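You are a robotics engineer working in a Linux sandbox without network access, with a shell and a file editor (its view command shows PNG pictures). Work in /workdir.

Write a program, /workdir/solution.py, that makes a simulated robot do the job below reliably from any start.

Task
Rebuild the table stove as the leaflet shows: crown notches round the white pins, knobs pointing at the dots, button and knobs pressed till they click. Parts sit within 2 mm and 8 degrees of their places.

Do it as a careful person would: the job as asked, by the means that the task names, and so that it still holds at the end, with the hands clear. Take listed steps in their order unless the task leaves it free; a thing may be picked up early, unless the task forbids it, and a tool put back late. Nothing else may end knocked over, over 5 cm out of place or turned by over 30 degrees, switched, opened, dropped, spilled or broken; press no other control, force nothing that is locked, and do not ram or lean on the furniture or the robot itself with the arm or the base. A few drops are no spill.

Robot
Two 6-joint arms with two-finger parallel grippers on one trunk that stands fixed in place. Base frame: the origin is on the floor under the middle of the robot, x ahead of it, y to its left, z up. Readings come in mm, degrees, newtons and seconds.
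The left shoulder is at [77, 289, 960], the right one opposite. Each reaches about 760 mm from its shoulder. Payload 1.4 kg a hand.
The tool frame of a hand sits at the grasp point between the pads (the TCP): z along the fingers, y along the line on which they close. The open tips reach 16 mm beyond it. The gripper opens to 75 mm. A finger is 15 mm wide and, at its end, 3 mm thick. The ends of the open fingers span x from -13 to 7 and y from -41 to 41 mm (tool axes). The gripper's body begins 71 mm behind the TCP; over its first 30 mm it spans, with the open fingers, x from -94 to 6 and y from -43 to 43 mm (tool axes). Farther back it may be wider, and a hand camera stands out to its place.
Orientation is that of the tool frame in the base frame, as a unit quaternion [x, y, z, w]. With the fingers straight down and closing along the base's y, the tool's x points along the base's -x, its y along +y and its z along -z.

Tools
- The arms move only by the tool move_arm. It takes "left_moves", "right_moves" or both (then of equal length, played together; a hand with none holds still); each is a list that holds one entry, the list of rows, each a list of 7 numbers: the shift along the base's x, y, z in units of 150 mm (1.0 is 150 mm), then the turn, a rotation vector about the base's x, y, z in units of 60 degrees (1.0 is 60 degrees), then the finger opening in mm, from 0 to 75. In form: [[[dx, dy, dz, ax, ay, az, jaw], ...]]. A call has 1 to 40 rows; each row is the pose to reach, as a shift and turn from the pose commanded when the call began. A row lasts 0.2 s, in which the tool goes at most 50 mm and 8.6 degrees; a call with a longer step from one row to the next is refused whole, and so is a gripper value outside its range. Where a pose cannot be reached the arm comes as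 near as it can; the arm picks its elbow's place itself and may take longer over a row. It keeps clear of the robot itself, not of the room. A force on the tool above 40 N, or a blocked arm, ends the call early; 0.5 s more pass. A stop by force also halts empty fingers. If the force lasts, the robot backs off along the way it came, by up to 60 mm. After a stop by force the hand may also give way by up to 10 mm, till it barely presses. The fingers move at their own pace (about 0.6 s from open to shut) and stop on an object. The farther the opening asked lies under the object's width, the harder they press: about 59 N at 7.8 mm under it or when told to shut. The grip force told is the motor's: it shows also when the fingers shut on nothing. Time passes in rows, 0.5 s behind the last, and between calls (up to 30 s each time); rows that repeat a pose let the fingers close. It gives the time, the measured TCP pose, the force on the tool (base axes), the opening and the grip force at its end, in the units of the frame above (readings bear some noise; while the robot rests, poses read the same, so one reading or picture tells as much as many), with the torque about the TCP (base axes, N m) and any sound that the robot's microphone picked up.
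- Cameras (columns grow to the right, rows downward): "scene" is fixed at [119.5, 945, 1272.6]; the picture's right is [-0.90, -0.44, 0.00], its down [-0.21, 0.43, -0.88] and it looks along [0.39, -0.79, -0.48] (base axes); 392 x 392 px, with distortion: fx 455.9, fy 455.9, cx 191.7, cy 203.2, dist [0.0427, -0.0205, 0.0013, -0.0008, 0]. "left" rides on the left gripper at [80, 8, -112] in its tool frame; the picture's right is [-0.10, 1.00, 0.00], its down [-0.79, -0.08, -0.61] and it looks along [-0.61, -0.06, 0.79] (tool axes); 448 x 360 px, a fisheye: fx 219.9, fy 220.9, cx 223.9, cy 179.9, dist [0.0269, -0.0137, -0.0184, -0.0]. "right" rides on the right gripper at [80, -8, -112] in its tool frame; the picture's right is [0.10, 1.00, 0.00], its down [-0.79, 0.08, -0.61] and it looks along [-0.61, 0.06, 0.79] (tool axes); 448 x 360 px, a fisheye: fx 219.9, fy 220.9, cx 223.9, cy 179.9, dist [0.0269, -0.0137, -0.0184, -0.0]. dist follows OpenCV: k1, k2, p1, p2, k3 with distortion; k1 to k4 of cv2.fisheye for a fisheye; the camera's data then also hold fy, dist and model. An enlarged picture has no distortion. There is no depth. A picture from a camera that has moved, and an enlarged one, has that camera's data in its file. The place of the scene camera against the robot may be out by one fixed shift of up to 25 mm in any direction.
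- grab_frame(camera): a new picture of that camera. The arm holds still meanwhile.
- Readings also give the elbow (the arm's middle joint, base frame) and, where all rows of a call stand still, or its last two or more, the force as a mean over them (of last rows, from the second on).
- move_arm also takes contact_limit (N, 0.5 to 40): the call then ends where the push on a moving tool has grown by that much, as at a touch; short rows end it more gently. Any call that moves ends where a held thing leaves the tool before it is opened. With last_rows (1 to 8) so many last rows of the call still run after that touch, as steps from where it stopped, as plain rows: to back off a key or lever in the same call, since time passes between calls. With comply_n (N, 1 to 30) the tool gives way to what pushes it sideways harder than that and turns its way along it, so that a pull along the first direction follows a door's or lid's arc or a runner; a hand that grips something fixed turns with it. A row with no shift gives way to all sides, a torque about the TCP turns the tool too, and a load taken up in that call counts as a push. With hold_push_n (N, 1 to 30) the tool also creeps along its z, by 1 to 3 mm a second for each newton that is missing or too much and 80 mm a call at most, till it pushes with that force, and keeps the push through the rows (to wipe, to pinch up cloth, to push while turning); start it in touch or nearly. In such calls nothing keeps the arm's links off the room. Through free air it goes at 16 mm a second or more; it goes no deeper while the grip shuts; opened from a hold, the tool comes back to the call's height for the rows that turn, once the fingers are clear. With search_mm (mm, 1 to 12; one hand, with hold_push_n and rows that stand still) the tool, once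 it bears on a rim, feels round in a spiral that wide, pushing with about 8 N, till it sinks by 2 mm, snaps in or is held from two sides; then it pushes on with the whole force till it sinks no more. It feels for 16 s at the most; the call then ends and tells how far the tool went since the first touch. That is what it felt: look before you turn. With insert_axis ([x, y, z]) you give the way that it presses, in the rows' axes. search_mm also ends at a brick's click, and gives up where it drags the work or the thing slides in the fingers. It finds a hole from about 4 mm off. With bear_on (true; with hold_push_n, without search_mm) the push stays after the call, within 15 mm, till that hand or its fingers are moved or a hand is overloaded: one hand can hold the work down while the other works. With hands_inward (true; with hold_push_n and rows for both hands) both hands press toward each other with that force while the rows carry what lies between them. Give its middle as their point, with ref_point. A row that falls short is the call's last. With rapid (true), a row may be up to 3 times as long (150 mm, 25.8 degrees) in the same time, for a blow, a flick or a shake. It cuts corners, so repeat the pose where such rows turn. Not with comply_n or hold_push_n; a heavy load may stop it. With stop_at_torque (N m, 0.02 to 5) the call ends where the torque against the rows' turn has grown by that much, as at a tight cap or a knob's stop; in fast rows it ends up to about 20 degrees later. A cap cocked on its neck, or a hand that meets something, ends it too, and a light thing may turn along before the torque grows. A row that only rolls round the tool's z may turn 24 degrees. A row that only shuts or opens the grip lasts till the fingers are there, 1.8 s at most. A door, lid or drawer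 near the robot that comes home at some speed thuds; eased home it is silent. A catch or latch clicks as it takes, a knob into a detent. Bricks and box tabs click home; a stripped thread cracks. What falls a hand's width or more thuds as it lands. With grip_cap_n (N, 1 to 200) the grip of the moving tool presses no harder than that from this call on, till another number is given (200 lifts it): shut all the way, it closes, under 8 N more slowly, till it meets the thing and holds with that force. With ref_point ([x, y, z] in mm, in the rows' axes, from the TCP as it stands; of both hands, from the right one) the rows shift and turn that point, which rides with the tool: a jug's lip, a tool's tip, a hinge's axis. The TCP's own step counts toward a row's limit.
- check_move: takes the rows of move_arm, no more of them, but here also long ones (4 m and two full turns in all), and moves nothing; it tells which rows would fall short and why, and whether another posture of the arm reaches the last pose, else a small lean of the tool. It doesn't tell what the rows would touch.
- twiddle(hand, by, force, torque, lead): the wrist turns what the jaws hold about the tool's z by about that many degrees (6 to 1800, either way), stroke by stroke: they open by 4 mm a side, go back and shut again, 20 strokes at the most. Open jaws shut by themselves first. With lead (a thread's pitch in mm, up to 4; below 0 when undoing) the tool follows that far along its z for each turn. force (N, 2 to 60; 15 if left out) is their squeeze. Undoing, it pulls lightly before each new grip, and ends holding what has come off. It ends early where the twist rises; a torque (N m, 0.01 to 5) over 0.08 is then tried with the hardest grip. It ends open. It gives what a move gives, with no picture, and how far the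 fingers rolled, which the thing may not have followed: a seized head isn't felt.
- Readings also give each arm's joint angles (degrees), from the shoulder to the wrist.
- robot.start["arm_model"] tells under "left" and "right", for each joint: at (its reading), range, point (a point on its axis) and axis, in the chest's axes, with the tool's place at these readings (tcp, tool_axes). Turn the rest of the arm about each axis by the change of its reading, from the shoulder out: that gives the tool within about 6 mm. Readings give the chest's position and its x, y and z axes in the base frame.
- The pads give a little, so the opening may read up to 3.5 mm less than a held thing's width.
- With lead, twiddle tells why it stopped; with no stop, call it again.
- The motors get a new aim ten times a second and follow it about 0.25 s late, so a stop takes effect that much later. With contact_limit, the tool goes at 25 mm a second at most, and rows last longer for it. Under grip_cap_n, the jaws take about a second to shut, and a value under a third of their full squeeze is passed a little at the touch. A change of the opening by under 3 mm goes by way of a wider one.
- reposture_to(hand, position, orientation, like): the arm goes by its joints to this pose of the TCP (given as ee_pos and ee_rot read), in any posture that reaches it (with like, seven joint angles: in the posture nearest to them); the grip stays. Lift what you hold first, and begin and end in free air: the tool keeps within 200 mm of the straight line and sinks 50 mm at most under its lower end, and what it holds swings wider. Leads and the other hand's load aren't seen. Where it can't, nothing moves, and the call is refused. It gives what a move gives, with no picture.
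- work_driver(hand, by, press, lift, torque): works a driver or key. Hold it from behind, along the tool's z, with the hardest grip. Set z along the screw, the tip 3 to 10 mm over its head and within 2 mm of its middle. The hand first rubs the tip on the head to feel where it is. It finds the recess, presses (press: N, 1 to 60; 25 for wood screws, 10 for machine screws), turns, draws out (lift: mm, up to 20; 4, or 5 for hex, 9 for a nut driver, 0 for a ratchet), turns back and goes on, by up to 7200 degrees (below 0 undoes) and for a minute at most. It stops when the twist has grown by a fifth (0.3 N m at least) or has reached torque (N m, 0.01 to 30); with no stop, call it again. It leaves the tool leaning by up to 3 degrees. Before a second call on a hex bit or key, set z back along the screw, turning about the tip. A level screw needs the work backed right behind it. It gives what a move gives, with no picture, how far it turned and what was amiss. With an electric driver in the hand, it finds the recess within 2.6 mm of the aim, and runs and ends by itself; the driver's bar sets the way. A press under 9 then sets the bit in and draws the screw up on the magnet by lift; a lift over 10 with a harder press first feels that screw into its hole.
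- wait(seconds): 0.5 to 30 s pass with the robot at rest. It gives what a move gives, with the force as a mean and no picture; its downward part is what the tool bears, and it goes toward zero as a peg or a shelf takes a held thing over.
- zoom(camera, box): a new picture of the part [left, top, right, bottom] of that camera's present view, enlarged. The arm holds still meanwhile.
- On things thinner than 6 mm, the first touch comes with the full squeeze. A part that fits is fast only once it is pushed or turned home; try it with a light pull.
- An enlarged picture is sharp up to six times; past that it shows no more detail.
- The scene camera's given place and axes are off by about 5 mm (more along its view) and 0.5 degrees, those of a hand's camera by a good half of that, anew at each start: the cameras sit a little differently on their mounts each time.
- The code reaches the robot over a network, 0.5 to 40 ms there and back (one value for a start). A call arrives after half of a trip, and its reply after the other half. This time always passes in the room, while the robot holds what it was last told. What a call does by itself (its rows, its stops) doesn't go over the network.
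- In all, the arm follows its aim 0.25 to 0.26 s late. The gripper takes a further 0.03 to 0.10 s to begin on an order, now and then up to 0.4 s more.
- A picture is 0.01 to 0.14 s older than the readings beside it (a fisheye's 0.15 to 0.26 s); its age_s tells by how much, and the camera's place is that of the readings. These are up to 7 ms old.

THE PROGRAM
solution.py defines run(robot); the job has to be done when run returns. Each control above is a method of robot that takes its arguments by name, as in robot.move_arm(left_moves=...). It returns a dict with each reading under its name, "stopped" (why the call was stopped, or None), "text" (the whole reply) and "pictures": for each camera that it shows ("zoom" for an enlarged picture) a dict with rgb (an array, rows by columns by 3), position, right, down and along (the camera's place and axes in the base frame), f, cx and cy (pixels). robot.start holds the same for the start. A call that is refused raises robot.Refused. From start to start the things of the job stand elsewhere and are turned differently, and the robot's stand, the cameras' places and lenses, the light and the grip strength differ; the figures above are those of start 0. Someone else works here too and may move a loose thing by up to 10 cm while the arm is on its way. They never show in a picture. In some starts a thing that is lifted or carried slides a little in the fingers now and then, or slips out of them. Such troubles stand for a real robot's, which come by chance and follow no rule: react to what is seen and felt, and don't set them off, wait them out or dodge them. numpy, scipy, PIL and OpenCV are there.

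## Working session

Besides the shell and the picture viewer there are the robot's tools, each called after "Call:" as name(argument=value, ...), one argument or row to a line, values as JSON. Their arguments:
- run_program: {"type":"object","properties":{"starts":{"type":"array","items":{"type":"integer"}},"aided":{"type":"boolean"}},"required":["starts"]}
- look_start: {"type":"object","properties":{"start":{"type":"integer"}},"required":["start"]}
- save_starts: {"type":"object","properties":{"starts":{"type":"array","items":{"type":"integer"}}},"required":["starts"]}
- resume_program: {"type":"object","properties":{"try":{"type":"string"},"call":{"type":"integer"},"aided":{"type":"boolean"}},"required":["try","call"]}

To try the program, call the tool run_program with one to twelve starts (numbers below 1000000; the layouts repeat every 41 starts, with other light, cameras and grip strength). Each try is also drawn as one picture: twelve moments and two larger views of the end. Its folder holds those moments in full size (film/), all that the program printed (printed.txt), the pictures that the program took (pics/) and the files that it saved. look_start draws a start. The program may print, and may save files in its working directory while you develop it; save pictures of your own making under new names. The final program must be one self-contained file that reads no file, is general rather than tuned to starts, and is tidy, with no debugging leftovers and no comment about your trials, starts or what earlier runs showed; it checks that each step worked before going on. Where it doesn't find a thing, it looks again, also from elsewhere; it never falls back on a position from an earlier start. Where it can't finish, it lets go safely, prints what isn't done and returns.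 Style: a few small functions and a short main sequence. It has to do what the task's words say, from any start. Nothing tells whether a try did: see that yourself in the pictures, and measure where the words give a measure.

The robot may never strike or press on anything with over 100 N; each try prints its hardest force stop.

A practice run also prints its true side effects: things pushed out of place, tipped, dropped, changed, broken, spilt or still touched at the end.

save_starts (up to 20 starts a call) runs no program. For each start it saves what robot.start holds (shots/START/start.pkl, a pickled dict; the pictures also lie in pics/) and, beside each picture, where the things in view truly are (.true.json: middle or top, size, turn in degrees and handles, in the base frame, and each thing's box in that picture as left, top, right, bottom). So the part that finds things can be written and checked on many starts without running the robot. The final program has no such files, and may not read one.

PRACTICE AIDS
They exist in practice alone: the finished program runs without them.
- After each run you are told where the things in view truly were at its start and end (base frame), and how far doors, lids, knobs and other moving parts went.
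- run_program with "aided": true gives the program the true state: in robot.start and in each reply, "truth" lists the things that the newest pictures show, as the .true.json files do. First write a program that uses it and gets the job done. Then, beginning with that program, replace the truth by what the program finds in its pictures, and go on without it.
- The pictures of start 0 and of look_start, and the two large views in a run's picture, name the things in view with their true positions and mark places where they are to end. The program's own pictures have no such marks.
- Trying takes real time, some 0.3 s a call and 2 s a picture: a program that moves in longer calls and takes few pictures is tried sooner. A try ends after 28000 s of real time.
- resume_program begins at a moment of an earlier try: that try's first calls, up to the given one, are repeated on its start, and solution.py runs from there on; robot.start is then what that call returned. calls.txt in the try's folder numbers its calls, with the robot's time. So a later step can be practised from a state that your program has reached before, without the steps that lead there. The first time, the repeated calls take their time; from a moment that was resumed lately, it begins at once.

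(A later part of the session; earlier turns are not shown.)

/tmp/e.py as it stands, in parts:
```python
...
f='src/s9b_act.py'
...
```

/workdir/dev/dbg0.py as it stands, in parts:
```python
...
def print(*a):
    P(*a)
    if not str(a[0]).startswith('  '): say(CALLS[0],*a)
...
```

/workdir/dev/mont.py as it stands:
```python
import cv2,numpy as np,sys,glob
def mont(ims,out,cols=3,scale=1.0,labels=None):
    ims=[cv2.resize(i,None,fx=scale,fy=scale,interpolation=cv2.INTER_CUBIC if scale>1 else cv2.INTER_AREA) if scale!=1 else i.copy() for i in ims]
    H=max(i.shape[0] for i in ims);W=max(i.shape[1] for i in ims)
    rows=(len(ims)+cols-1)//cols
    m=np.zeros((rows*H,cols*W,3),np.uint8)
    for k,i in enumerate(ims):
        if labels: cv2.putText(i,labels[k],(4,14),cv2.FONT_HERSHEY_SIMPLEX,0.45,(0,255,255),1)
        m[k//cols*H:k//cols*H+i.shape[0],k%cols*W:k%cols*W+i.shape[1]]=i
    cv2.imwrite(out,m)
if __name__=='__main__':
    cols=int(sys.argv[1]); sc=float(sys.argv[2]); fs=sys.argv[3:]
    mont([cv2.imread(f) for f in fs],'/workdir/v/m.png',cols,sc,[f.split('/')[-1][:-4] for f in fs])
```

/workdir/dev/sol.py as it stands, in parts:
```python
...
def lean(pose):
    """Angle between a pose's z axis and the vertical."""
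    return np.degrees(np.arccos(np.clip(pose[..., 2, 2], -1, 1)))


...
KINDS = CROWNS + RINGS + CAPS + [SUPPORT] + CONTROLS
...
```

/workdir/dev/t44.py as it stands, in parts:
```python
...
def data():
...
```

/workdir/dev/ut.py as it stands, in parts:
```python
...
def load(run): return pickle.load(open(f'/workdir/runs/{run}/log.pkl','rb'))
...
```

```bash
cd /workdir; for d in runs/031_start*; do echo -n "${d#runs/031_} "; grep -o "heard: [a-z, ]*" $d/all.txt | cut -c8- | tr '\n' '/'; echo; done; awk '$1>=514 && $1<=545' runs/031_start166/all.txt | cut -c1-170; echo ----; awk '$1>=285 && $1<=346' runs/031_start173/all.txt | grep -v " stove 0" | cut -c1-150; echo ----; awk '$1>=350 && $1<=385' runs/031_start184/all.txt | cut -c1-170
```

```text
start166 snap/snap/pop/snap/snap/
start167 snap/snap/pop/snap/snap/
start170 snap/snap/pop/snap/snap/
start171 snap/snap/pop/snap/snap/
start173 snap/snap/pop/snap/snap/
start174 snap/snap/pop/snap/snap/
start177 snap/snap/pop/snap/snap/
start180 snap/snap/pop/snap/snap/
start182 snap/snap/pop/snap/snap/
start183 snap/snap/pop/snap/snap/
start184 snap/snap/pop/snap/snap/
start187 snap/snap/pop/snap/snap/
 516  900   v169 measure_loose 0.40 [ 1.2 -0.  -0.  -3.9  3.7  1.7]
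 518  903 Trying again: the button is not where it lay
 520  906 v170 [ 299. -263.  740.] button 0.64 [ 300. -262.  740.] tilt 0; button 0.77 [ 300. -262.  757.] tilt 180;
 520  906 LEG turn button right cost 30.2 tilt 140 off 0 [ 300. -262.  757.] -> [ 382. -148.  759.]
 523  916   v172 measure_loose 0.41 [-0.7 -0.2  0.  -3.2 -0.8  2.6]
 525  920 Trying again: the button is not where it lay
 527  924 v173 [ 300. -262.  740.] button 0.61 [ 299. -263.  740.] tilt 1; button 0.71 [ 299. -263.  757.] tilt 179;
 527  924 LEG turn button left cost 31.4 tilt 135 off 0 [ 299. -263.  757.] -> [346. -94. 761.]
 531  938   v175 measure_loose 0.39 [-0.2  0.4 -0.   2.3 -3.  -4.9]
 533  941 Trying again: the button is not where it lay
 537  950 v176 [ 299. -263.  740.] button 0.63 [ 299. -262.  740.] tilt 1; button 0.72 [ 299. -262.  757.] tilt 179;
 537  950 LEG turn button right cost 31.5 tilt 145 off 0 [ 299. -262.  757.] -> [ 397. -233.  751.]
 539  959   v178 measure_loose 0.80 [ 0.2  0.3 -0.  -3.5 -0.   0.4]
 543  964   v179 measure_loose 0.80 [ 0.2 -0.1 -0.  -0.5  0.2  0.3]
----
 289  572   v97 measure_loose 0.70 [-0.1 -0.  -0.   1.7  0.5  0.6]
 291  575   lower short 2.4 [ 0.5 -1.3] F [-1.   0.5 -0.4]
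 294  580   lower short 1.8 [ 0.8 -2.1] F [0.3 0.5 0.3]
 296  583   gap 41.8 off [-0.3  0.   0.4 -0.7  1.  -1.1]
 298  587   v98 measure_held 0.70 [-0.   0.4  0.  -2.9 -0.9 -1.2]
 303  591   v100 measure_held 0.76 [ 0.  -0.1 -0.   0.  -0.   0.1]
 317  609   insert 3 calls 10 [1.2 2.3 1.8] F [ 0.  -3.   7.7]
 318  610   press True calls 1 [1.3 2.3 2.1] F [ 0.3 -2.1  5.1]
 321  612   v102 misplacement 0.55 [-0.3  6.6 -0.   0.3  1.  -0.3]
 322  612   seated? large flame ring [0.92 0.   1.3  0.69 0.64]
 322  612 REVIEW
 326  621   v105 misplacement 0.76 [-6.4  2.8 -0.   1.2  6.7  2.6]
 327  621   seated? large flame ring [1.18 0.   1.99 0.01 0.34]
 329  624   v107 misplacement 0.68 [-6.5  2.2 -0.   0.9  3.6  2.8]
 330  624   seated? large flame ring [1.18 0.   1.59 0.79 0.45]
 330  624 The large flame ring has come off its seat.
 332  628 v109 [579. 216. 802.] large flame ring 0.65 [580. 220. 827.] tilt 6; large flame ring 0.65 [580. 220. 827.] tilt 6;
 334  634   v110 misplacement 0.69 [-0.2  0.  -0.   0.4 -0.3  0.2]
 335  634   seated? small flame ring [0.05 0.   0.43 0.05 0.44]
 335  634   reviewed [0. 0. 0. 0. 0. 0.]
 335  634 LEG seat large flame ring left cost 2.6 tilt 25 off 0 [580. 220. 827.] -> [579. 216. 825.]
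 337  639   v113 measure_loose 0.53 [ 3.4 -1.   0.   0.5  2.8  2. ]
 341  645   v114 measure_loose 0.46 [ 0.3 -0.3  0.  -0.6 -1.2 -0.1]
 343  648 Trying again: the large flame ring is not where it lay
 343  648 REVIEW
----
 350  650   v121 measure_loose 0.61 [-2.9  2.4  0.  -0.5 -1.6  3.6]
 355  656   v122 measure_loose 0.51 [ 3.9 -4.   0.  -0.   0.1  0.7]
 361  666   gap 40.3 off [ 0.1 -0.1  0.1  0.1  0.1  0. ]
 363  670   v123 measure_held 0.34 [ 0.  -0.  -0.  -1.9 -0.5 -4.9]
 363  670   v123 measure_held 0.79 [ 0.  -0.1 -0.   0.   0.  -0.1]
 366  677   v124 measure_held 0.66 [-0.2  0.3  0.   0.1 -0.1 -0.4]
 372  686 Trying again: the small cap has turned too far in the fingers
 372  686 REVIEW
 376  696 v126 [ 476. -318.  740.] small cap 0.50 [ 480. -320.  742.] tilt 1;
 379  704 v127 [ 476. -318.  740.] small cap 0.84 [ 478. -321.  742.] tilt 1;
 381  708   v128 misplacement 0.65 [-0.   0.1  0.   0.7 -0.2 -0.9]
 382  708   v129 stove 0.72 [-0.1  0.2  0.  -0.1 -0.1 -0.4]
 382  708   seated? large flame ring [0.03 0.   0.35 0.07 0.5 ]
 384  711   v130 misplacement 0.67 [-0.   0.  -0.   0.9  0.  -0.3]
 385  711   v131 stove 0.65 [-0.   0.1 -0.   0.  -0.3  0.3]
 385  711   seated? small flame ring [0.01 0.   0.34 0.13 0.47]
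 385  711   reviewed [0. 0. 0. 0. 0. 0.]
 385  711 LEG stop small cap right cost 5.8 tilt 5 off 0 [ 478. -321.  742.] -> [320.  60. 740.]
```

```bash
cd /workdir && cat dev/t20.py; awk '$1>=590 && $1<=650' runs/031_start183/all.txt | cut -c1-150
```

```text
from ut import *
K={k.name:k for k in KINDS}
def show(run,idx,scale=4,size=620,cols=2,raw=True):
    L=load(run); ims=[]
    for i in idx:
        e=L[i]; v=mkview(e); f=[f for f in e['fits'] if f[0]!='stove'][-1]; sh=K[f[0]].shape
        pts=apply(f[1],sh.points)
        if raw: ims.append(crop(cv2.resize(v.rgb[...,::-1],None,fx=scale,fy=scale,interpolation=cv2.INTER_CUBIC),v,pts,scale,size))
        ims.append(crop(draw(v,sh,f[1],scale),v,pts,scale,size))
    mont(ims,'/workdir/v/m.png',cols)
if __name__=='__main__': show(sys.argv[1],list(map(int,sys.argv[2:])),cols=4,size=450)
def both(run,idx,cols=3,scale=1.4):
    L=load(run); ims=[]
    for i in idx:
        e=L[i]; v=mkview(e); im=cv2.resize(v.rgb[...,::-1],None,fx=scale,fy=scale,interpolation=cv2.INTER_CUBIC)
        for f in e['fits']:
            if f[0]=='stove':
                sh=Assembly([(STOVE_SHAPES[e['large']],np.eye(4))]+[(K[n].shape,p) for n,p in e['built']],e['seat'][:3,3],130); im=draw(v,sh,f[1],scale,(0,255,0),im)
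            else: im=draw(v,K[f[0]].shape,f[1],scale,im=im)
        ims.append(im)
    mont(ims,'/workdir/v/m.png',cols,1,[str(i) for i in idx])
 592 1038   v177 measure_held 0.77 [-0. -0. -0.  0.  0. -0.]
 593 1038   v178 stove 0.46 [-0.4  0.4 -0.  -0.4 -0.7  0. ]
 597 1045   insert 1 calls 1 [-0.3  0.6  1.3] F [-0.3 -0.3  1.4]
 598 1046   move l {} [7.03 1.07] z 824.1 F [0.3 0.8 6.9] heard: snap
 599 1047   press True calls 2 [-0.6 -0.2 -2.2] F [-0.2  1.1  6.4]
 602 1050   v179 misplacement 0.76 [ 0.1 -0.2 -2.5 -0.9  0.2  1.5]
 603 1050   v180 stove 0.51 [-0.4 -0.1  0.  -1.1 -0.9 -0.4]
 603 1050   seated? knob [0.04 0.48 0.16 0.01 0.34]
 603 1050 LEG stop button right cost 3.7 tilt 5 off 0 [ 465. -231.  748.] -> [400.   0. 740.]
 606 1064   v182 measure_loose 0.70 [-2.1  0.2  0.  -5.2  0.6 -2.1]
 610 1070   v183 measure_loose 0.74 [-0.1 -0.1  0.   1.8 -0.2  0.8]
 616 1079   gap 16.7 off [-0.   0.3  0.4  0.  -0.1  0.7]
 618 1082   v184 measure_held 0.87 [ 0.2 -0.2 -0.  -2.8 -1.5 -0.3]
 624 1091 LEG seat button left cost 0.5 tilt 10 off 0 [399.   1. 740.] -> [551. 279. 803.]
 628 1103   v186 measure_loose 0.73 [-0.5 -1.1  0.   5.8  4.5  3.1]
 632 1110   lower short 1.4 [ 0.  -1.2] F [ 0.2 -1.4 -1.3]
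 633 1110   v187 measure_loose 0.71 [-0.1  0.2 -0.   0.3 -0.4  0. ]
 641 1121   gap 16.6 off [-0.1 -0.1  0.1  0.6 -0.3  0.5]
 644 1131   v188 measure_held 0.73 [ 0.5  0.1  0.   0.  -0.7 -1.1]
 645 1131   v189 stove 0.55 [-0.9 -0.2  0.1  0.2 -1.2 -0.1]
 649 1137   v190 measure_held 0.73 [ 0.   0.1  0.  -0.   0.   0.1]
 650 1137   v191 stove 0.54 [-0.7 -0.1 -0.1  2.  -1.3  0.2]
```

```bash
cd /workdir/dev && python t20.py 031_start166 169 170 172 175 && cp ../v/m.png ../v/m1.png && python t20.py 031_start173 102 109 113 114 && awk '$1>=344 && $1<=400' ../runs/031_start173/all.txt | grep -v " stove 0" | cut -c1-150 | head -40
```

```text
 347  654 v116 [580. 223. 802.] large flame ring 0.63 [580. 221. 827.] tilt 6; large flame ring 0.64 [580. 221. 828.] tilt 6;
 349  659   v117 misplacement 0.66 [-0.2 -0.   0.   0.3 -0.4  1.3]
 350  659   seated? small flame ring [0.04 0.   0.39 0.   0.48]
 350  659   reviewed [0. 0. 0. 0. 0. 0.]
 350  659 LEG seat large flame ring left cost 3.4 tilt 25 off 0 [580. 221. 828.] -> [579. 216. 825.]
 352  664   v120 measure_loose 0.81 [-1.1  0.6  0.   0.7 -0.5 -0.2]
 356  670   lower short 1.4 [ 1.4 -0.2] F [-0.1  0.5 -1.3]
 357  670   v121 measure_loose 0.78 [-0.1  0.1  0.  -0.2 -0.3  0. ]
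 359  673   lower short 2.1 [ 0.3 -0.5] F [-2.6  0.8 -0.8]
 363  678   lower short 1.3 [-0.3 -0.2] F [2.1 0.2 0.6]
 365  682   gap 41.9 off [-0.   0.5  0.2 -0.3  0.4 -1.9]
 367  684   v122 measure_held 0.80 [-0.3 -0.5  0.  -0.2 -1.1  0.3]
 372  689   v124 measure_held 0.79 [ 0.   0.1  0.   0.1 -0.  -0.2]
 377  692   v126 measure_held 0.79 [-0.  -0.   0.  -0.1 -0.   0.1]
 382  696   v128 measure_held 0.80 [ 0.   0.  -0.   0.1  0.  -0.1]
 387  702   insert 1 calls 1 [ 0.1 -0.  -0.9] F [-0.2 -0.3  3.7]
 388  703   press True calls 1 [ 0.2  0.3 -0.5] F [-1.9  0.2 -0.4]
 391  706   v130 misplacement 0.78 [-0.2 -0.2  0.   0.6 -0.1  1.5]
 392  706   seated? large flame ring [0.03 0.   0.42 0.05 0.32]
 392  706 LEG stop small cap right cost 13.6 tilt 15 off 0 [ 576. -187.  748.] -> [ 400. -120.  748.]
 395  718   v133 measure_loose 0.88 [-0.   0.1 -0.   9.1 -4.2 -2.4]
 395  718 LEG stop small cap right cost 14.1 tilt 20 off 0 [ 586. -190.  746.] -> [ 400. -120.  748.]
 397  723   v135 measure_loose 0.97 [-15.7  -1.2   0.    0.4  -4.5  -0.3]
 397  723 LEG stop small cap right cost 19.3 tilt 17 off 5 [ 587. -195.  745.] -> [ 400. -120.  748.]
 399  729   v137 measure_loose 0.61 [-17.9  -1.8   0.    0.1  -0.2   1.8]
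 399  729 LEG stop small cap right cost 19.6 tilt 35 off 5 [ 587. -195.  747.] -> [380.   0. 740.]
```

View /workdir/v/m1.png

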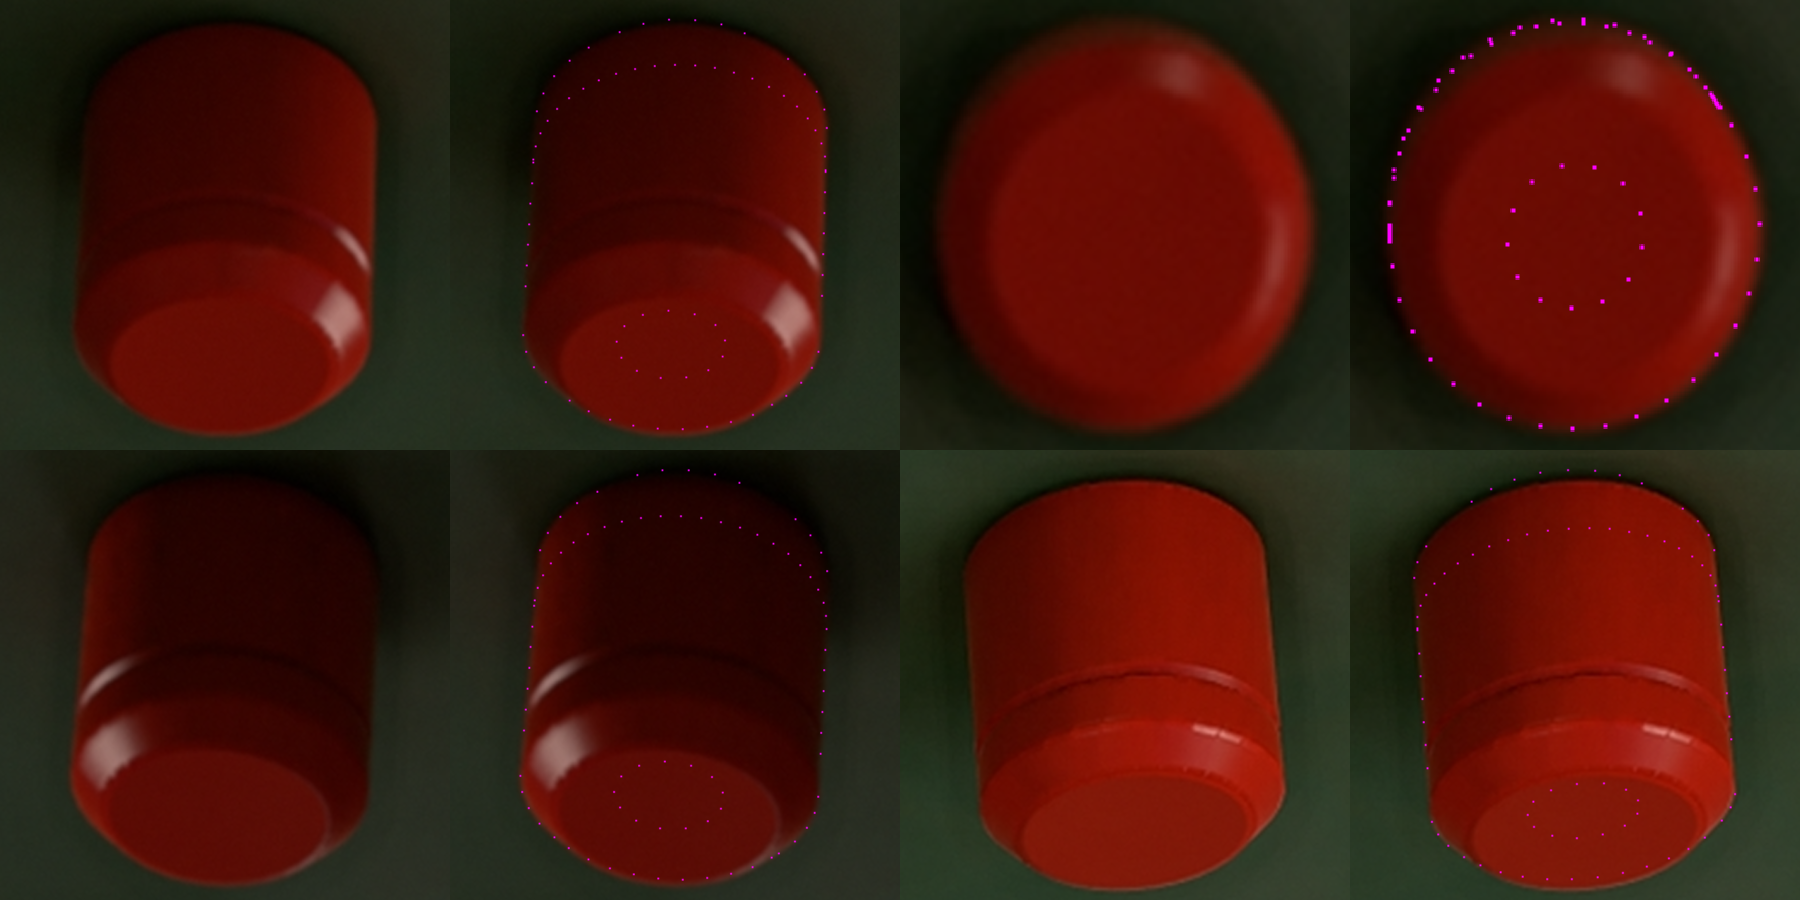

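View /workdir/v/m.png

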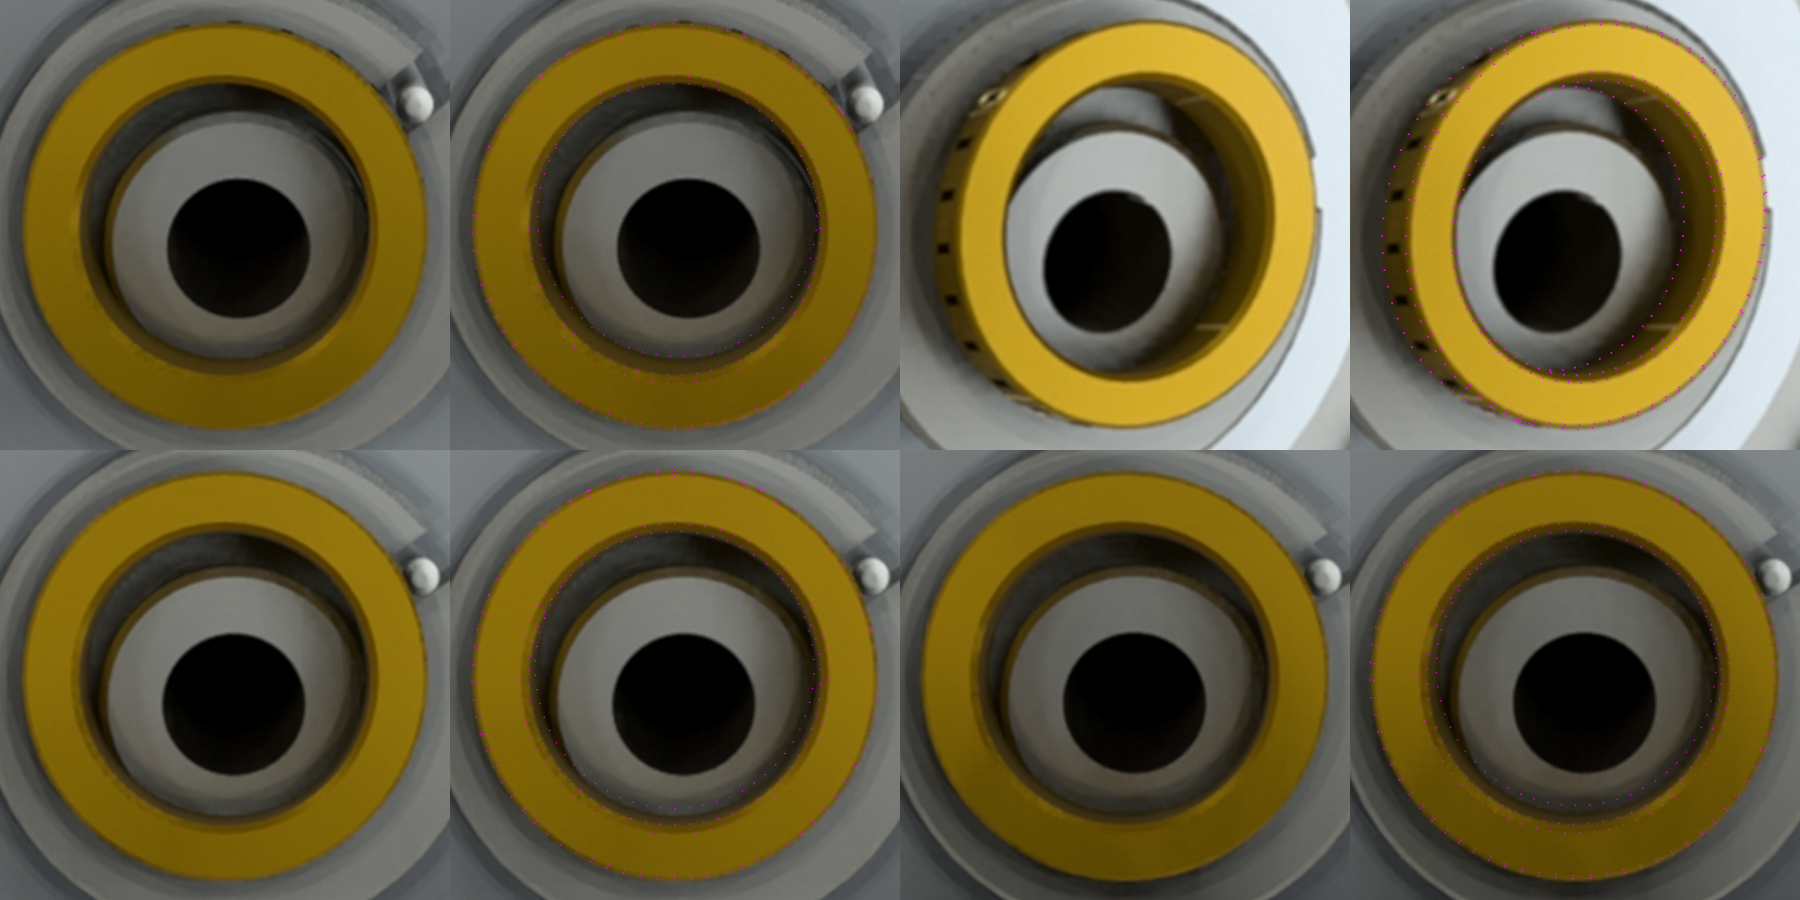

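```bash
cd /workdir/dev && awk '$1>=539 && $1<=600' ../runs/031_start166/all.txt | grep -v " stove 0" | cut -c1-150 | head -20; cat ut.py; cat > t77.py <<'E'
from ut import *
import glob
K={k.name:k for k in KINDS}
ims=[];lab=[];data=[]
for d in sorted(glob.glob('/workdir/runs/0[23]*_start*')):
    try: L=pickle.load(open(d+'/log.pkl','rb'))
    except Exception: continue
    for i,e in enumerate(L):
        if e.get('kind')!='look' or 'spot' not in e: continue
        F=[f for f in e['fits'] if f[0] in('knob','button')]
        inv_=[f for f in F if lean(f[1])>140]
        if not inv_: continue
        up=[f for f in F if lean(f[1])<40]
        data.append((d.split('/')[-1],i,e,max(inv_,key=lambda f:f[2]),max(up,key=lambda f:f[2]) if up else None))
pickle.dump(data,open('/tmp/ctl.pkl','wb')); print(len(data))
E
python t77.py
```

```text
 539  959   v178 measure_loose 0.80 [ 0.2  0.3 -0.  -3.5 -0.   0.4]
 543  964   v179 measure_loose 0.80 [ 0.2 -0.1 -0.  -0.5  0.2  0.3]
 546  968   lower short 1.6 [-0.4  0.3] F [ 2.4 -2.4  4.6]
 548  971   gap 16.8 off [ 0.5 -0.3 -0.2  0.  -0.8  1.6]
 550  975   v180 measure_held 0.48 [-0.5  0.2  0.  -1.3  1.2  2.2]
 550  975   v180 measure_held 0.56 [ 0.6 -1.3 -0.   0.   0.  -0. ]
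 557  989 v181 [ 400. -240.  740.] button 0.79 [ 398. -250.  749.] tilt 89;
 557  989 LEG turn button right cost 15.9 tilt 50 off 0 [ 398. -250.  749.] -> [ 380. -141.  749.]
 559  998   v183 measure_loose 0.70 [ 1.5  0.3 -0.   2.8  3.1  1.9]
 563 1003   v184 measure_loose 0.70 [ 0.1  0.3  0.   0.4  0.5 -1. ]
 569 1012   gap 16.9 off [ 0.3 -0.1 -0.1 -0.6  0.5  0.1]
 571 1016   v185 measure_held 0.67 [ 0.2 -0.7 -0.   1.3  1.2 -0.6]
 578 1028 v186 [ 379. -140.  748.] button 0.76 [ 377. -141.  748.] tilt 0; button 0.55 [ 378. -140.  765.] tilt 180;
 578 1028 LEG seat button left cost 1.6 tilt 15 off 0 [ 377. -141.  748.] -> [401. 241. 803.]
 582 1041   v188 measure_loose 0.70 [ 0.3 -1.6  0.   0.4 -3.2  1.3]
 585 1045   v189 measure_loose 0.64 [-0.1  0.2 -0.  -1.5 -0.6  1. ]
 591 1054   gap 16.7 off [ 0.4  0.1 -0.3 -0.4  0.4 -0.1]
 593 1058   v190 measure_held 0.78 [-0.4  1.3  0.   2.7  0.6  1.9]
 598 1064   v192 measure_held 0.74 [ 0.   0.1 -0.   0.1 -0.   0.4]
from sol import *
import pickle,sys,time,glob
from mont import mont
np.set_printoptions(precision=2, suppress=True, linewidth=170)
def load(run): return pickle.load(open(f'/workdir/runs/{run}/log.pkl','rb'))
def mkview(e,pose=None,white=None):
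    v=View(dict(rgb=e['rgb'],f=e['f'],cx=e['c'][0],cy=e['c'][1]),e['pose'] if pose is None else pose,e.get('white',np.ones(3)) if white is None else white)
    tool=v.pose@inv(e['pose'])@e['tool']
    v.cover([apply(tool,h) for h in finger_hulls(e['gap'])])
    return v
def draw(v,shape,pose,scale=2,col=(255,0,255),im=None):
    if im is None: im=cv2.resize(v.rgb[...,::-1],None,fx=scale,fy=scale,interpolation=cv2.INTER_CUBIC)
    px=v.project(apply(pose,shape.edges(apply(inv(pose),v.eye))[:,:3]))
    for u in px[v.shows(px)]:
        u=np.round((u+.5)*scale-.5).astype(int); im[u[1]-(scale>1.5):u[1]+1+(scale>1.5),u[0]-(scale>1.5):u[0]+1+(scale>1.5)]=col
        if scale<=1.5: pass
    return im
def crop(im,v,pts,scale,size=600):
    px=(v.project(pts)+.5)*scale; c=(px.min(0)+px.max(0))/2; h=max((px.max(0)-px.min(0)).max()/2*1.1,20)
    return cv2.resize(cv2.getRectSubPix(im,(int(2*h),int(2*h)),tuple(np.round(c).tolist())),(size,size),interpolation=cv2.INTER_NEAREST if 2*h<size else cv2.INTER_AREA)
81
```

```bash
cd /workdir; ls; wc -l src/*; cat src/s8_bench*
```

```text
__pycache__
dev
pics
runs
shots
solution.py
src
start0
v
  102 src/s1_geo.py
   49 src/s2_kin.py
  105 src/s3_shape.py
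  167 src/s4_things.py
  178 src/s5_view.py
  167 src/s6_arm.py
  148 src/s7_cal.py
  375 src/s8_bench.py
  171 src/s9a_plan.py
  429 src/s9b_act.py
 1891 total


# ---------------------------------------------------------------- what stands where

@dataclass(eq=False)
class Seat:
    kind: Kind
    pose: np.ndarray    # in the stove's frame
    depth: float        # how far the part sinks from its first touch


@dataclass(eq=False)
class Part:
    kind: Kind
    pose: np.ndarray
    seat: Seat = None

    @property
    def middle(self):
        return apply(self.pose, self.kind.shape.middle)


def seats_of(stove, large_side):
    """The seats in the leaflet's order; within a step the farthest comes first."""
    burners = large_side * BURNER_Y, -large_side * BURNER_Y
    steps = [[Seat(kind, shift(0, y, height), depth) for kind, y in zip(kinds, burners)]
             for kinds, height, depth in ((CROWNS, 1.85, 12), (RINGS, 23, 4.5), (CAPS, 28.6, 5.5), ([SUPPORT] * 2, 0.2, 5))]
    steps.append([Seat(kind, shift(STEM_X, y, 1), 10) for kind, y in ((BUTTON, 0), (KNOB, BURNER_Y), (KNOB, -BURNER_Y))])
    return [seat for step in steps for seat in sorted(step, key=lambda seat: -(stove @ seat.pose)[0, 3])]


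class Bench:
    """All that is known of the table. Only one arm works at a time; the other is parked."""

    def __init__(self, arms, stove, large_side):
        self.arms, self.stove, self.large_side = arms, stove, large_side
        self.home, self.seats = apply(stove, STOVE_MIDDLE), seats_of(stove, large_side)
        self.boards, self.pegs, self.parts, self.mishaps = [], [], [], []
        self.working, self.lost, self.doubted = None, [], False
        self.lookouts = {arm: lookouts(arm, self.terrain(), 20000) for arm in arms}

    def fitted(self, seats):
        return [part for seat in seats for part in self.parts if part.seat is seat]

    def empty_seats(self):
        return [seat for seat in self.seats if not self.fitted([seat])]

    def fitted_over(self, seat):
        """The parts of later steps on the same burner."""
        return self.fitted(other for other in self.seats[self.seats.index(seat) + 1:] if norm((other.pose - seat.pose)[:2]) < 1)

    def loose(self, kind):
        return [part for part in self.parts if part.kind is kind and not part.seat]

    def in_the_way(self, seat):
        """The loose parts that lie on the stove at a seat, the highest first."""
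        parts = [part for part in self.parts if not part.seat and part.middle[2] > STOVE_TOP
                 and norm((part.middle - (self.stove @ seat.pose)[:3, 3])[:2]) < part.kind.shape.radius + seat.kind.shape.radius]
        return sorted(parts, key=lambda part: -apply(part.pose, part.kind.shape.points)[:, 2].max())

    def forget(self, part):
        self.parts.remove(part)
        self.lost.append(part)

    def missing(self):
        return [kind for kind in KINDS if sum(part.kind is kind for part in self.parts) < kind.count]

    def built(self):
        """Shape and pose, in the stove's frame, of the stove and of all that is fitted to it."""
        return [(STOVE_SHAPES[self.large_side], np.eye(4))] + [(part.kind.shape, part.seat.pose) for part in self.parts if part.seat]

    def ground(self):
        """The heights of the flat tops on which a part can lie."""
        return Terrain(self.boards + [apply(self.stove, STOVE_BOX)]).heights

    def terrain(self, without=None, floor=TABLE):
        things = [(shape, self.stove @ pose) for shape, pose in self.built()]
        things += [(part.kind.shape, part.pose) for part in self.parts if not part.seat and part is not without]
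        hulls = [apply(pose, hull) for shape, pose in things for hull in shape.hulls]
        room = surroundings(*self.home[:2], parts=[(*part.pose[:2, 3], part.kind.shape.radius) for part in self.parts if not part.seat])
        return Terrain(hulls + self.pegs + room + [apply(self.stove, GAS_INLET)], np.maximum(self.ground(), floor))

    def use(self, arm):
        if self.working not in (None, arm):
            park(self.working, self.terrain(floor=830))
        self.working = arm


# ---------------------------------------------------------------- finding the parts

def sight(arm, tools, spots, terrain):
    """For each tool pose, which of the spots its camera shows well: near, steeply, past the fingers and unhidden."""
    cameras = tools @ arm.lens
    x, y, z = np.moveaxis(apply(inv(cameras), spots), -1, 0)
    i, j = np.nonzero((abs(x) < 0.66 * z) & (y < -0.15 * z) & (y > -0.85 * z))
    eyes = cameras[i, :3, 3]
    good = (norm(eyes - spots[j], axis=1) < np.minimum(430, (eyes - spots[j])[:, 2] / 0.7)) & unhidden(spots[j], eyes, terrain)
    shown = np.zeros(x.shape, np.float32)
    shown[i[good], j[good]] = 1
    return shown


def unhidden(spots, eye, terrain):
    return np.all([terrain.depth(spots + part * (eye - spots), 2) < 0 for part in (0, 0.05, 0.1, 0.17, 0.27, 0.4, 0.6)], 0)


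def flatten(view, places, terrain):
    """The picture's colours at the cells of the map, and which cells it shows."""
    pixels = view.project(places).astype(np.float32)
    shown = cv2.remap(view.clear, pixels, None, cv2.INTER_NEAREST) > 0
    shown[shown] = unhidden(places[shown] + [0, 0, 1], view.eye, terrain)
    return cv2.remap(view.colours, pixels, None, cv2.INTER_LINEAR, borderMode=cv2.BORDER_REPLICATE), shown


def cell_offsets(count):
    """The cells round a middle one, in mm, as complex numbers."""
    return 2 * (np.arange(-count, count + 1)[:, None] + 1j * np.arange(-count, count + 1))


def likeness(kinds, colours, shown):
    """For each kind, how much there is round each cell of a circle of edges and of a patch of its colour."""
    dx, dy = (cv2.Sobel(colours, -1, *order) / (8 * np.sqrt(colours + 8)) for order in ((0, 1), (1, 0)))
    edges = np.square(dx + 1j * dy).sum(2) * shown
    edges /= abs(edges) + 0.25
    layers = []
    for kind in kinds:
        radius = 64 if kind is SUPPORT else kind.width / 2
        z = cell_offsets(int(0.6 * radius) + 8)
        ring = np.exp(2j * np.angle(z) - 0.5 * ((abs(z) - radius) / min(1 + 0.08 * radius, 3.5)) ** 2)
        rounds = (cv2.filter2D(edges.real, -1, ring.real) + cv2.filter2D(edges.imag, -1, ring.imag)) / abs(ring).sum()
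        inside, around = abs(abs(z) - radius) < 5 if kind is SUPPORT else abs(z) < radius, abs(abs(z) - 1.2 * radius - 10) < 4
        patch = cv2.filter2D(tint(colours, kind.colour) * shown, -1, inside / inside.sum() - around / around.sum())
        layers.append(rounds * (1 if kind in CROWNS else np.clip(0.3 + 4 * patch, 0.3, 1)) + patch)
    return np.array(layers, np.float32)


def scan(bench, area):
    """Photographs an area of the map from above, with postures that vary from call to call."""
    terrain, places = bench.terrain(), Terrain.places(bench.ground() + 12)
    beside_stove = area & (terrain.widened[16] > places[..., 2] + 30) & (terrain.widened[16] < STOVE_TOP + 1)
    spots = np.vstack([places[::step, ::step][cells[::step, ::step]] for step, cells in ((15, area), (6, beside_stove))])
    spots, views = spots[terrain.depth(spots, 6) < 0], []
    for arm in sorted(bench.arms, key=lambda arm: arm is not bench.working):
        chosen = RANDOM.permutation(len(bench.lookouts[arm][0]))[:4000]
        joints, tools = (array[chosen] for array in bench.lookouts[arm])
        shown = sight(arm, tools, spots, terrain)
        wanted = np.where((spots[:, 1] * arm.foot[1] > 0) | (arm is not bench.working and bool(views)), 1, 0.1)
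        while (shown @ wanted).max() >= min(4, 0.1 * len(spots) + 1):
            best = (shown @ wanted * (1 - abs(joints - arm.joints).max(1) / 600)).argmax()
            bench.use(arm)
            arm.travel(tools[best], bench.terrain(floor=830))
            views.append(arm.look(np.vstack([spots[shown[best] > 0] + corner for corner in block(-30, 30, -30, 30, 0)])))
            left = shown[best] == 0
            spots, shown, wanted = spots[left], shown[:, left], wanted[left]
    return views


def find_boards(bench, views):
    """Puts the two wooden boards, with the pegs of the wider one, on the map."""
    wood, nearness = np.zeros((2,) + Terrain.SIZE, np.float32)
    terrain, places, z = bench.terrain(), Terrain.places(BOARD), cell_offsets(100)
    for view in views:
        colours, shown = flatten(view, places, terrain)
        near = shown * (view.eye[2] - BOARD) / norm(places - view.eye, axis=2) ** 2
        redness = np.clip(25 * (colours[..., 0] - colours[..., 1]) / (colours[..., 0] + colours[..., 1] + 10), -1, 1)
        wood, nearness = np.where(near > nearness, redness, wood), np.maximum(near, nearness)
    for x, y, pegs in ((145, 110, ((76, 19), (-76, 14))), (160, 85, ())):
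        matches = []
        for yaw in range(-14, 15):
            turned = z * np.exp(-1j * np.radians(yaw))
            outside = np.maximum(abs(turned.real) - x, abs(turned.imag) - y)
            match = cv2.filter2D(wood, -1, np.clip(-outside / 2, -1, 1) * (abs(outside) < 24), borderType=cv2.BORDER_CONSTANT)
            matches.append((match.max(), shift(*places.reshape(-1, 3)[match.argmax()]) @ turn("z", yaw)))
        pose = max(matches, key=lambda match: match[0])[1]
        bench.boards.append(apply(pose, block(-x, x, -y, y, 0)))
        bench.pegs += [apply(pose, circle(0, offset, 7.5, radius)) for offset, radius in pegs]
        cv2.fillConvexPoly(wood, Terrain.cells(bench.boards[-1])[:, ::-1].copy(), 0)


def laid(kind, poses):
    """The poses, shifted so that the part's middle is over the origin and its lowest point at no height."""
    x, y, _ = np.moveaxis(apply(poses, kind.shape.middle), -1, 0)
    return shift(-x, -y, -apply(poses, kind.shape.points)[..., 2].min(-1)) @ poses


def attitudes(kind, rest):
    """The ways in which a part may lie at about this lean."""
    tilts = [(0, 1), (8, 6)] if kind is SUPPORT else [(0, 36)] if rest == 90 else [(0, 1), (11, 6), (21, 11), (31, 15)]
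    return laid(kind, np.array([turn("z", way) @ turn("y", rest + tilt) @ turn("z", spin - way) for tilt, count in tilts
                                for way in np.arange(count) * 360 / count
                                for spin in np.arange(0, 90 if kind is SUPPORT else 1, 7.5)]))


def best_fit(view, kind, poses, play):
    """The best fit of a part that lies within play of one of these poses. In doubt it is taken to lie level."""
    def merit(fit):
        return fit.score - 0.1 * (slant(fit.pose) > 4)

    def fitted(pose):
        tilt = 1.5 if slant(pose) < 4 else 6
        return close_in(view, kind.shape, pose, (tilt, tilt, kind.spin_leeway, 6, 6, 4))

    ranked, fits = search(view, kind.shape, poses, play), []
    for pose in [pose for pose in ranked[8:] if slant(pose) < 4][:1] + ranked[:8]:
        fits.append(fitted(pose))
        if merit(fits[-1]) > 0.78:
            break
    best = max(fits, key=merit)
    return max(best, fitted(best.pose), key=merit)


def steadied(view, kind, fit, axis=None):
    """The fit, drawn as far as the picture allows toward an axis that is near its own; by default, a level one."""
    own, middle = fit.pose[:3, 2], apply(fit.pose, kind.shape.middle)
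    axis = unit(own * ([1, 1, 0] if abs(own[2]) < 0.7 else [0, 0, 1])) if axis is None else axis
    if own @ axis < cos(9):
        return fit
    expected = from_twist(np.r_[np.degrees(np.cross(own, axis)), middle]) @ shift(*-middle) @ fit.pose
    return refine(view, kind.shape, fit.pose, (3, 2, 2, 2), (1, 1, kind.spin_leeway, 5, 5, 5), expected)


def facing(view, kind, pose):
    """The cosine of the angle between a part's axis and the way to the camera."""
    return unit(apply(inv(pose), view.eye) - kind.shape.middle)[2]


def headed(view, kind, fit, least):
    """The fit, turned to where the picture shows the part's notch or pointer, if it shows that clearly enough."""
    pose, clarity = spun(view, kind.shape, fit.pose) if kind.turns == 1 and lean(fit.pose) < 120 else (None, -1)
    return refine(view, kind.shape, pose, (4, 3, 2, 2), (1, 1, 5, 5, 5, 5)) if clarity >= least else fit


def right_side_up(view, kind, fit):
    """A cap has the same outline from both sides. Upside down, it shows a dark ring at the foot of its spigot."""
    if kind not in CAPS or abs(facing(view, kind, fit.pose)) < cos(55):
        return fit
    upright, over = sorted((fit.pose, fit.pose @ shift(0, 0, 15.5) @ turn("y", 180)), key=lean)
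    rings = np.array([circle(0, 0, z, kind.width / 2 - inset) for inset, z in ((14, 0), (10, 5.45), (4, 5.5))])
    pixels = view.project(apply(over, rings.reshape(-1, 3))).reshape(3, -1, 2).astype(np.float32)
    inside, foot, outside = cv2.remap(view.tones.mean(2), pixels, None, cv2.INTER_LINEAR) + 3
    shown = view.shows(pixels[1]) & ~kind.shape.hidden(rings[1], apply(inv(over), view.eye))
    darker = (np.minimum(inside, outside) > 1.25 * foot)[shown]
    return replace(fit, pose=over if 2 * darker.sum() > len(darker) else upright)


def hulls_of(kind, pose):
    """Convex pieces of a part, without the open ring of a pan support."""
    return [apply(pose, hull) for hull in kind.shape.hulls[:-1 if kind is SUPPORT else None]]


def colour_share(view, kind, pose):
    """How much of what the picture shows of a part has the part's colour."""
    colours = view.colours[(view.silhouette(hulls_of(kind, pose)) & view.clear) > 0]
    return tint(colours, kind.colour).sum() / (len(colours) + 1)


def belief(view, kind, fit):
    """A fit's score, with a bonus where the picture has the part's colour there."""
    return fit.score + 0.4 * (0.6 if kind is SUPPORT else min(colour_share(view, kind, fit.pose), 0.7))


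def hide_by_stove(bench, view, point):
    """Leaves out of a picture what the stove may hide of things that lie below its top."""
    if point[2] < STOVE_TOP - 20:
        view.cover([apply(bench.stove, STOVE_BOX + 2 * np.sign(STOVE_BOX))])


def resting(bench, kind, pose, way=(0, 0, 1)):
    """A level part's pose, slid along a way till it rests on the ground, if that is near."""
    points = apply(pose, kind.shape.points)
    sunk = (bench.ground()[tuple(Terrain.cells(points).T)] - points[:, 2]).max()
    return shift(*np.multiply(way, sunk / way[2])) @ pose if -8 < sunk < 17 and slant(pose) < 3 else pose


def identify(bench, view, spot, kinds):
    """The kinds and fits of new parts that a picture may show near a spot, or on what stands there."""
    top, found = min(bench.terrain().widened[6][tuple(Terrain.cells(spot))], spot[2] + 45), []
    hide_by_stove(bench, view, spot)
    for kind, height in product(kinds, [spot[2], top][:1 + (top > spot[2] + 15)]):
        for rest in kind.rests:
            fit = best_fit(view, kind, shift(*spot[:2], height) @ attitudes(kind, rest), 26)
            fit = right_side_up(view, kind, headed(view, kind, steadied(view, kind, fit), 0))
            middle, lowest = apply(fit.pose, kind.shape.middle), apply(fit.pose, kind.shape.points)[:, 2].min()
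            new = all(norm(part.middle - middle) > 17 for part in bench.parts if alike(part.kind, kind))
            if new and fit.seen > 0.55 and spot[2] - 16 < lowest < top + 16 and belief(view, kind, fit) > 0.75:
                found.append((kind, replace(fit, pose=resting(bench, kind, fit.pose, view.eye - middle))))
    return found


def alike(one, other):
    return one.colour == other.colour and (one is SUPPORT) == (other is SUPPORT)


def go_over(bench, spot, avoid=(), aslant=False):
    """Takes a camera to where it has a good view of a spot, if possible not near the eyes to avoid."""
    options, terrain = [], bench.terrain()
    for arm in bench.arms:
        joints, tools = bench.lookouts[arm]
        eyes = (tools @ arm.lens)[:, :3, 3]
        costs = view_costs(arm, tools, spot, 250, aslant) + abs(joints - arm.joints).max(1) / 30 + 3 * (arm is not bench.working)
        costs += 20 * ~unhidden(spot + [0, 0, 25], eyes, terrain) + sum(8 * np.exp(-(norm(eyes - eye, axis=1) / 100) ** 2) for eye in avoid)
        options.append((costs.min(), arm, tools[costs.argmin()]))
    _, arm, tool = min(options, key=lambda option: option[0])
    bench.use(arm)
    arm.travel(tool, bench.terrain(floor=830))
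    return arm


def close_up(bench, spot, radius, avoid=()):
    return go_over(bench, spot, avoid).look(np.vstack([circle(*spot + [0, 0, z], radius) for z in (0, 0.5 * radius)]))


def inspect(bench, spot, like, looks=1):
    """Takes so many close looks at a spot on the ground for a missing part, and one more if in doubt. Whether there is one."""
    def merit(candidate):
        return (candidate[1].score - 0.4) * candidate[1].count ** 0.5 * (0.8 if lean(candidate[1].pose) > 50 else 1)

    kinds, eyes, found = [kind for kind in bench.missing() if alike(kind, like)], [], []
    while len(eyes) < looks + bool(found) and not (found and max(found, key=merit)[1].score > 0.6):
        view = close_up(bench, spot, 95 if like is SUPPORT else 52, eyes)
        found += identify(bench, view, spot, kinds)
        eyes.append(view.eye)
    if found:
        kind, fit = max(found, key=merit)
        bench.parts.append(Part(kind, fit.pose))
    return bool(found)


def gather(bench, views, area):
    """Inspects the likeliest things in these pictures, till no part is missing or too many looks were in vain."""
    ground, terrain, kinds, in_vain = bench.ground(), bench.terrain(), bench.missing(), 0
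    places, merits = Terrain.places(ground), np.zeros((len(kinds),) + Terrain.SIZE, np.float32)
    for view in views:
        merits = np.maximum(merits, likeness(kinds, *flatten(view, places + [0, 0, 14], terrain)))
    merits *= area * np.where(terrain.heights > ground + 1, 0.6, 1)
    while merits.max() > 0.33 and in_vain < 7:
        k, i, j = np.unravel_index(merits.argmax(), merits.shape)
        in_vain += not inspect(bench, places[i, j], kinds[k])
        merits[[alike(kind, kinds[k]) for kind in kinds]] *= norm(places[..., :2] - places[i, j, :2], axis=2) > 20
        merits[[kind not in bench.missing() for kind in kinds]] = 0
        merits[[kind is not SUPPORT for kind in kinds]] *= np.where(bench.terrain().widened[6] > terrain.widened[6], 0.3, 1)


def table_area(bench, middle=None):
    """The cells in which a part may lie: on the table and within reach, and near the middle if one is given."""
    places = Terrain.places(0)
    x, y, _ = np.moveaxis(places, -1, 0)
    area = (x > bench.home[0] - 260) & (y < 730) & (np.hypot(x - 60, abs(y) - 300) < 750)
    return area if middle is None else area & (np.hypot(x - middle[0], y - middle[1]) < 150)


def survey(bench):
    area = table_area(bench) & (bench.ground() < STOVE_TOP)
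    views = scan(bench, area)
    find_boards(bench, views)
    gather(bench, views, area)
    if bench.missing():
        gather(bench, scan(bench, area), area)


def look_all_over(bench, kind):
    for area in [table_area(bench)] * 2:
        if kind in bench.missing():
            gather(bench, scan(bench, area), area)


def look_for_lost(bench):
    """Searches for each lost part where it was last, and then round there."""
    while bench.lost:
        part = bench.lost.pop()
        spot = np.r_[part.middle[:2], bench.ground()[tuple(Terrain.cells(part.middle))]]
        if part.kind in bench.missing():
            inspect(bench, spot, part.kind, 3 if spot[2] > BOARD else 1)
        if part.kind in bench.missing():
            gather(bench, scan(bench, table_area(bench, spot)), table_area(bench, spot))
```

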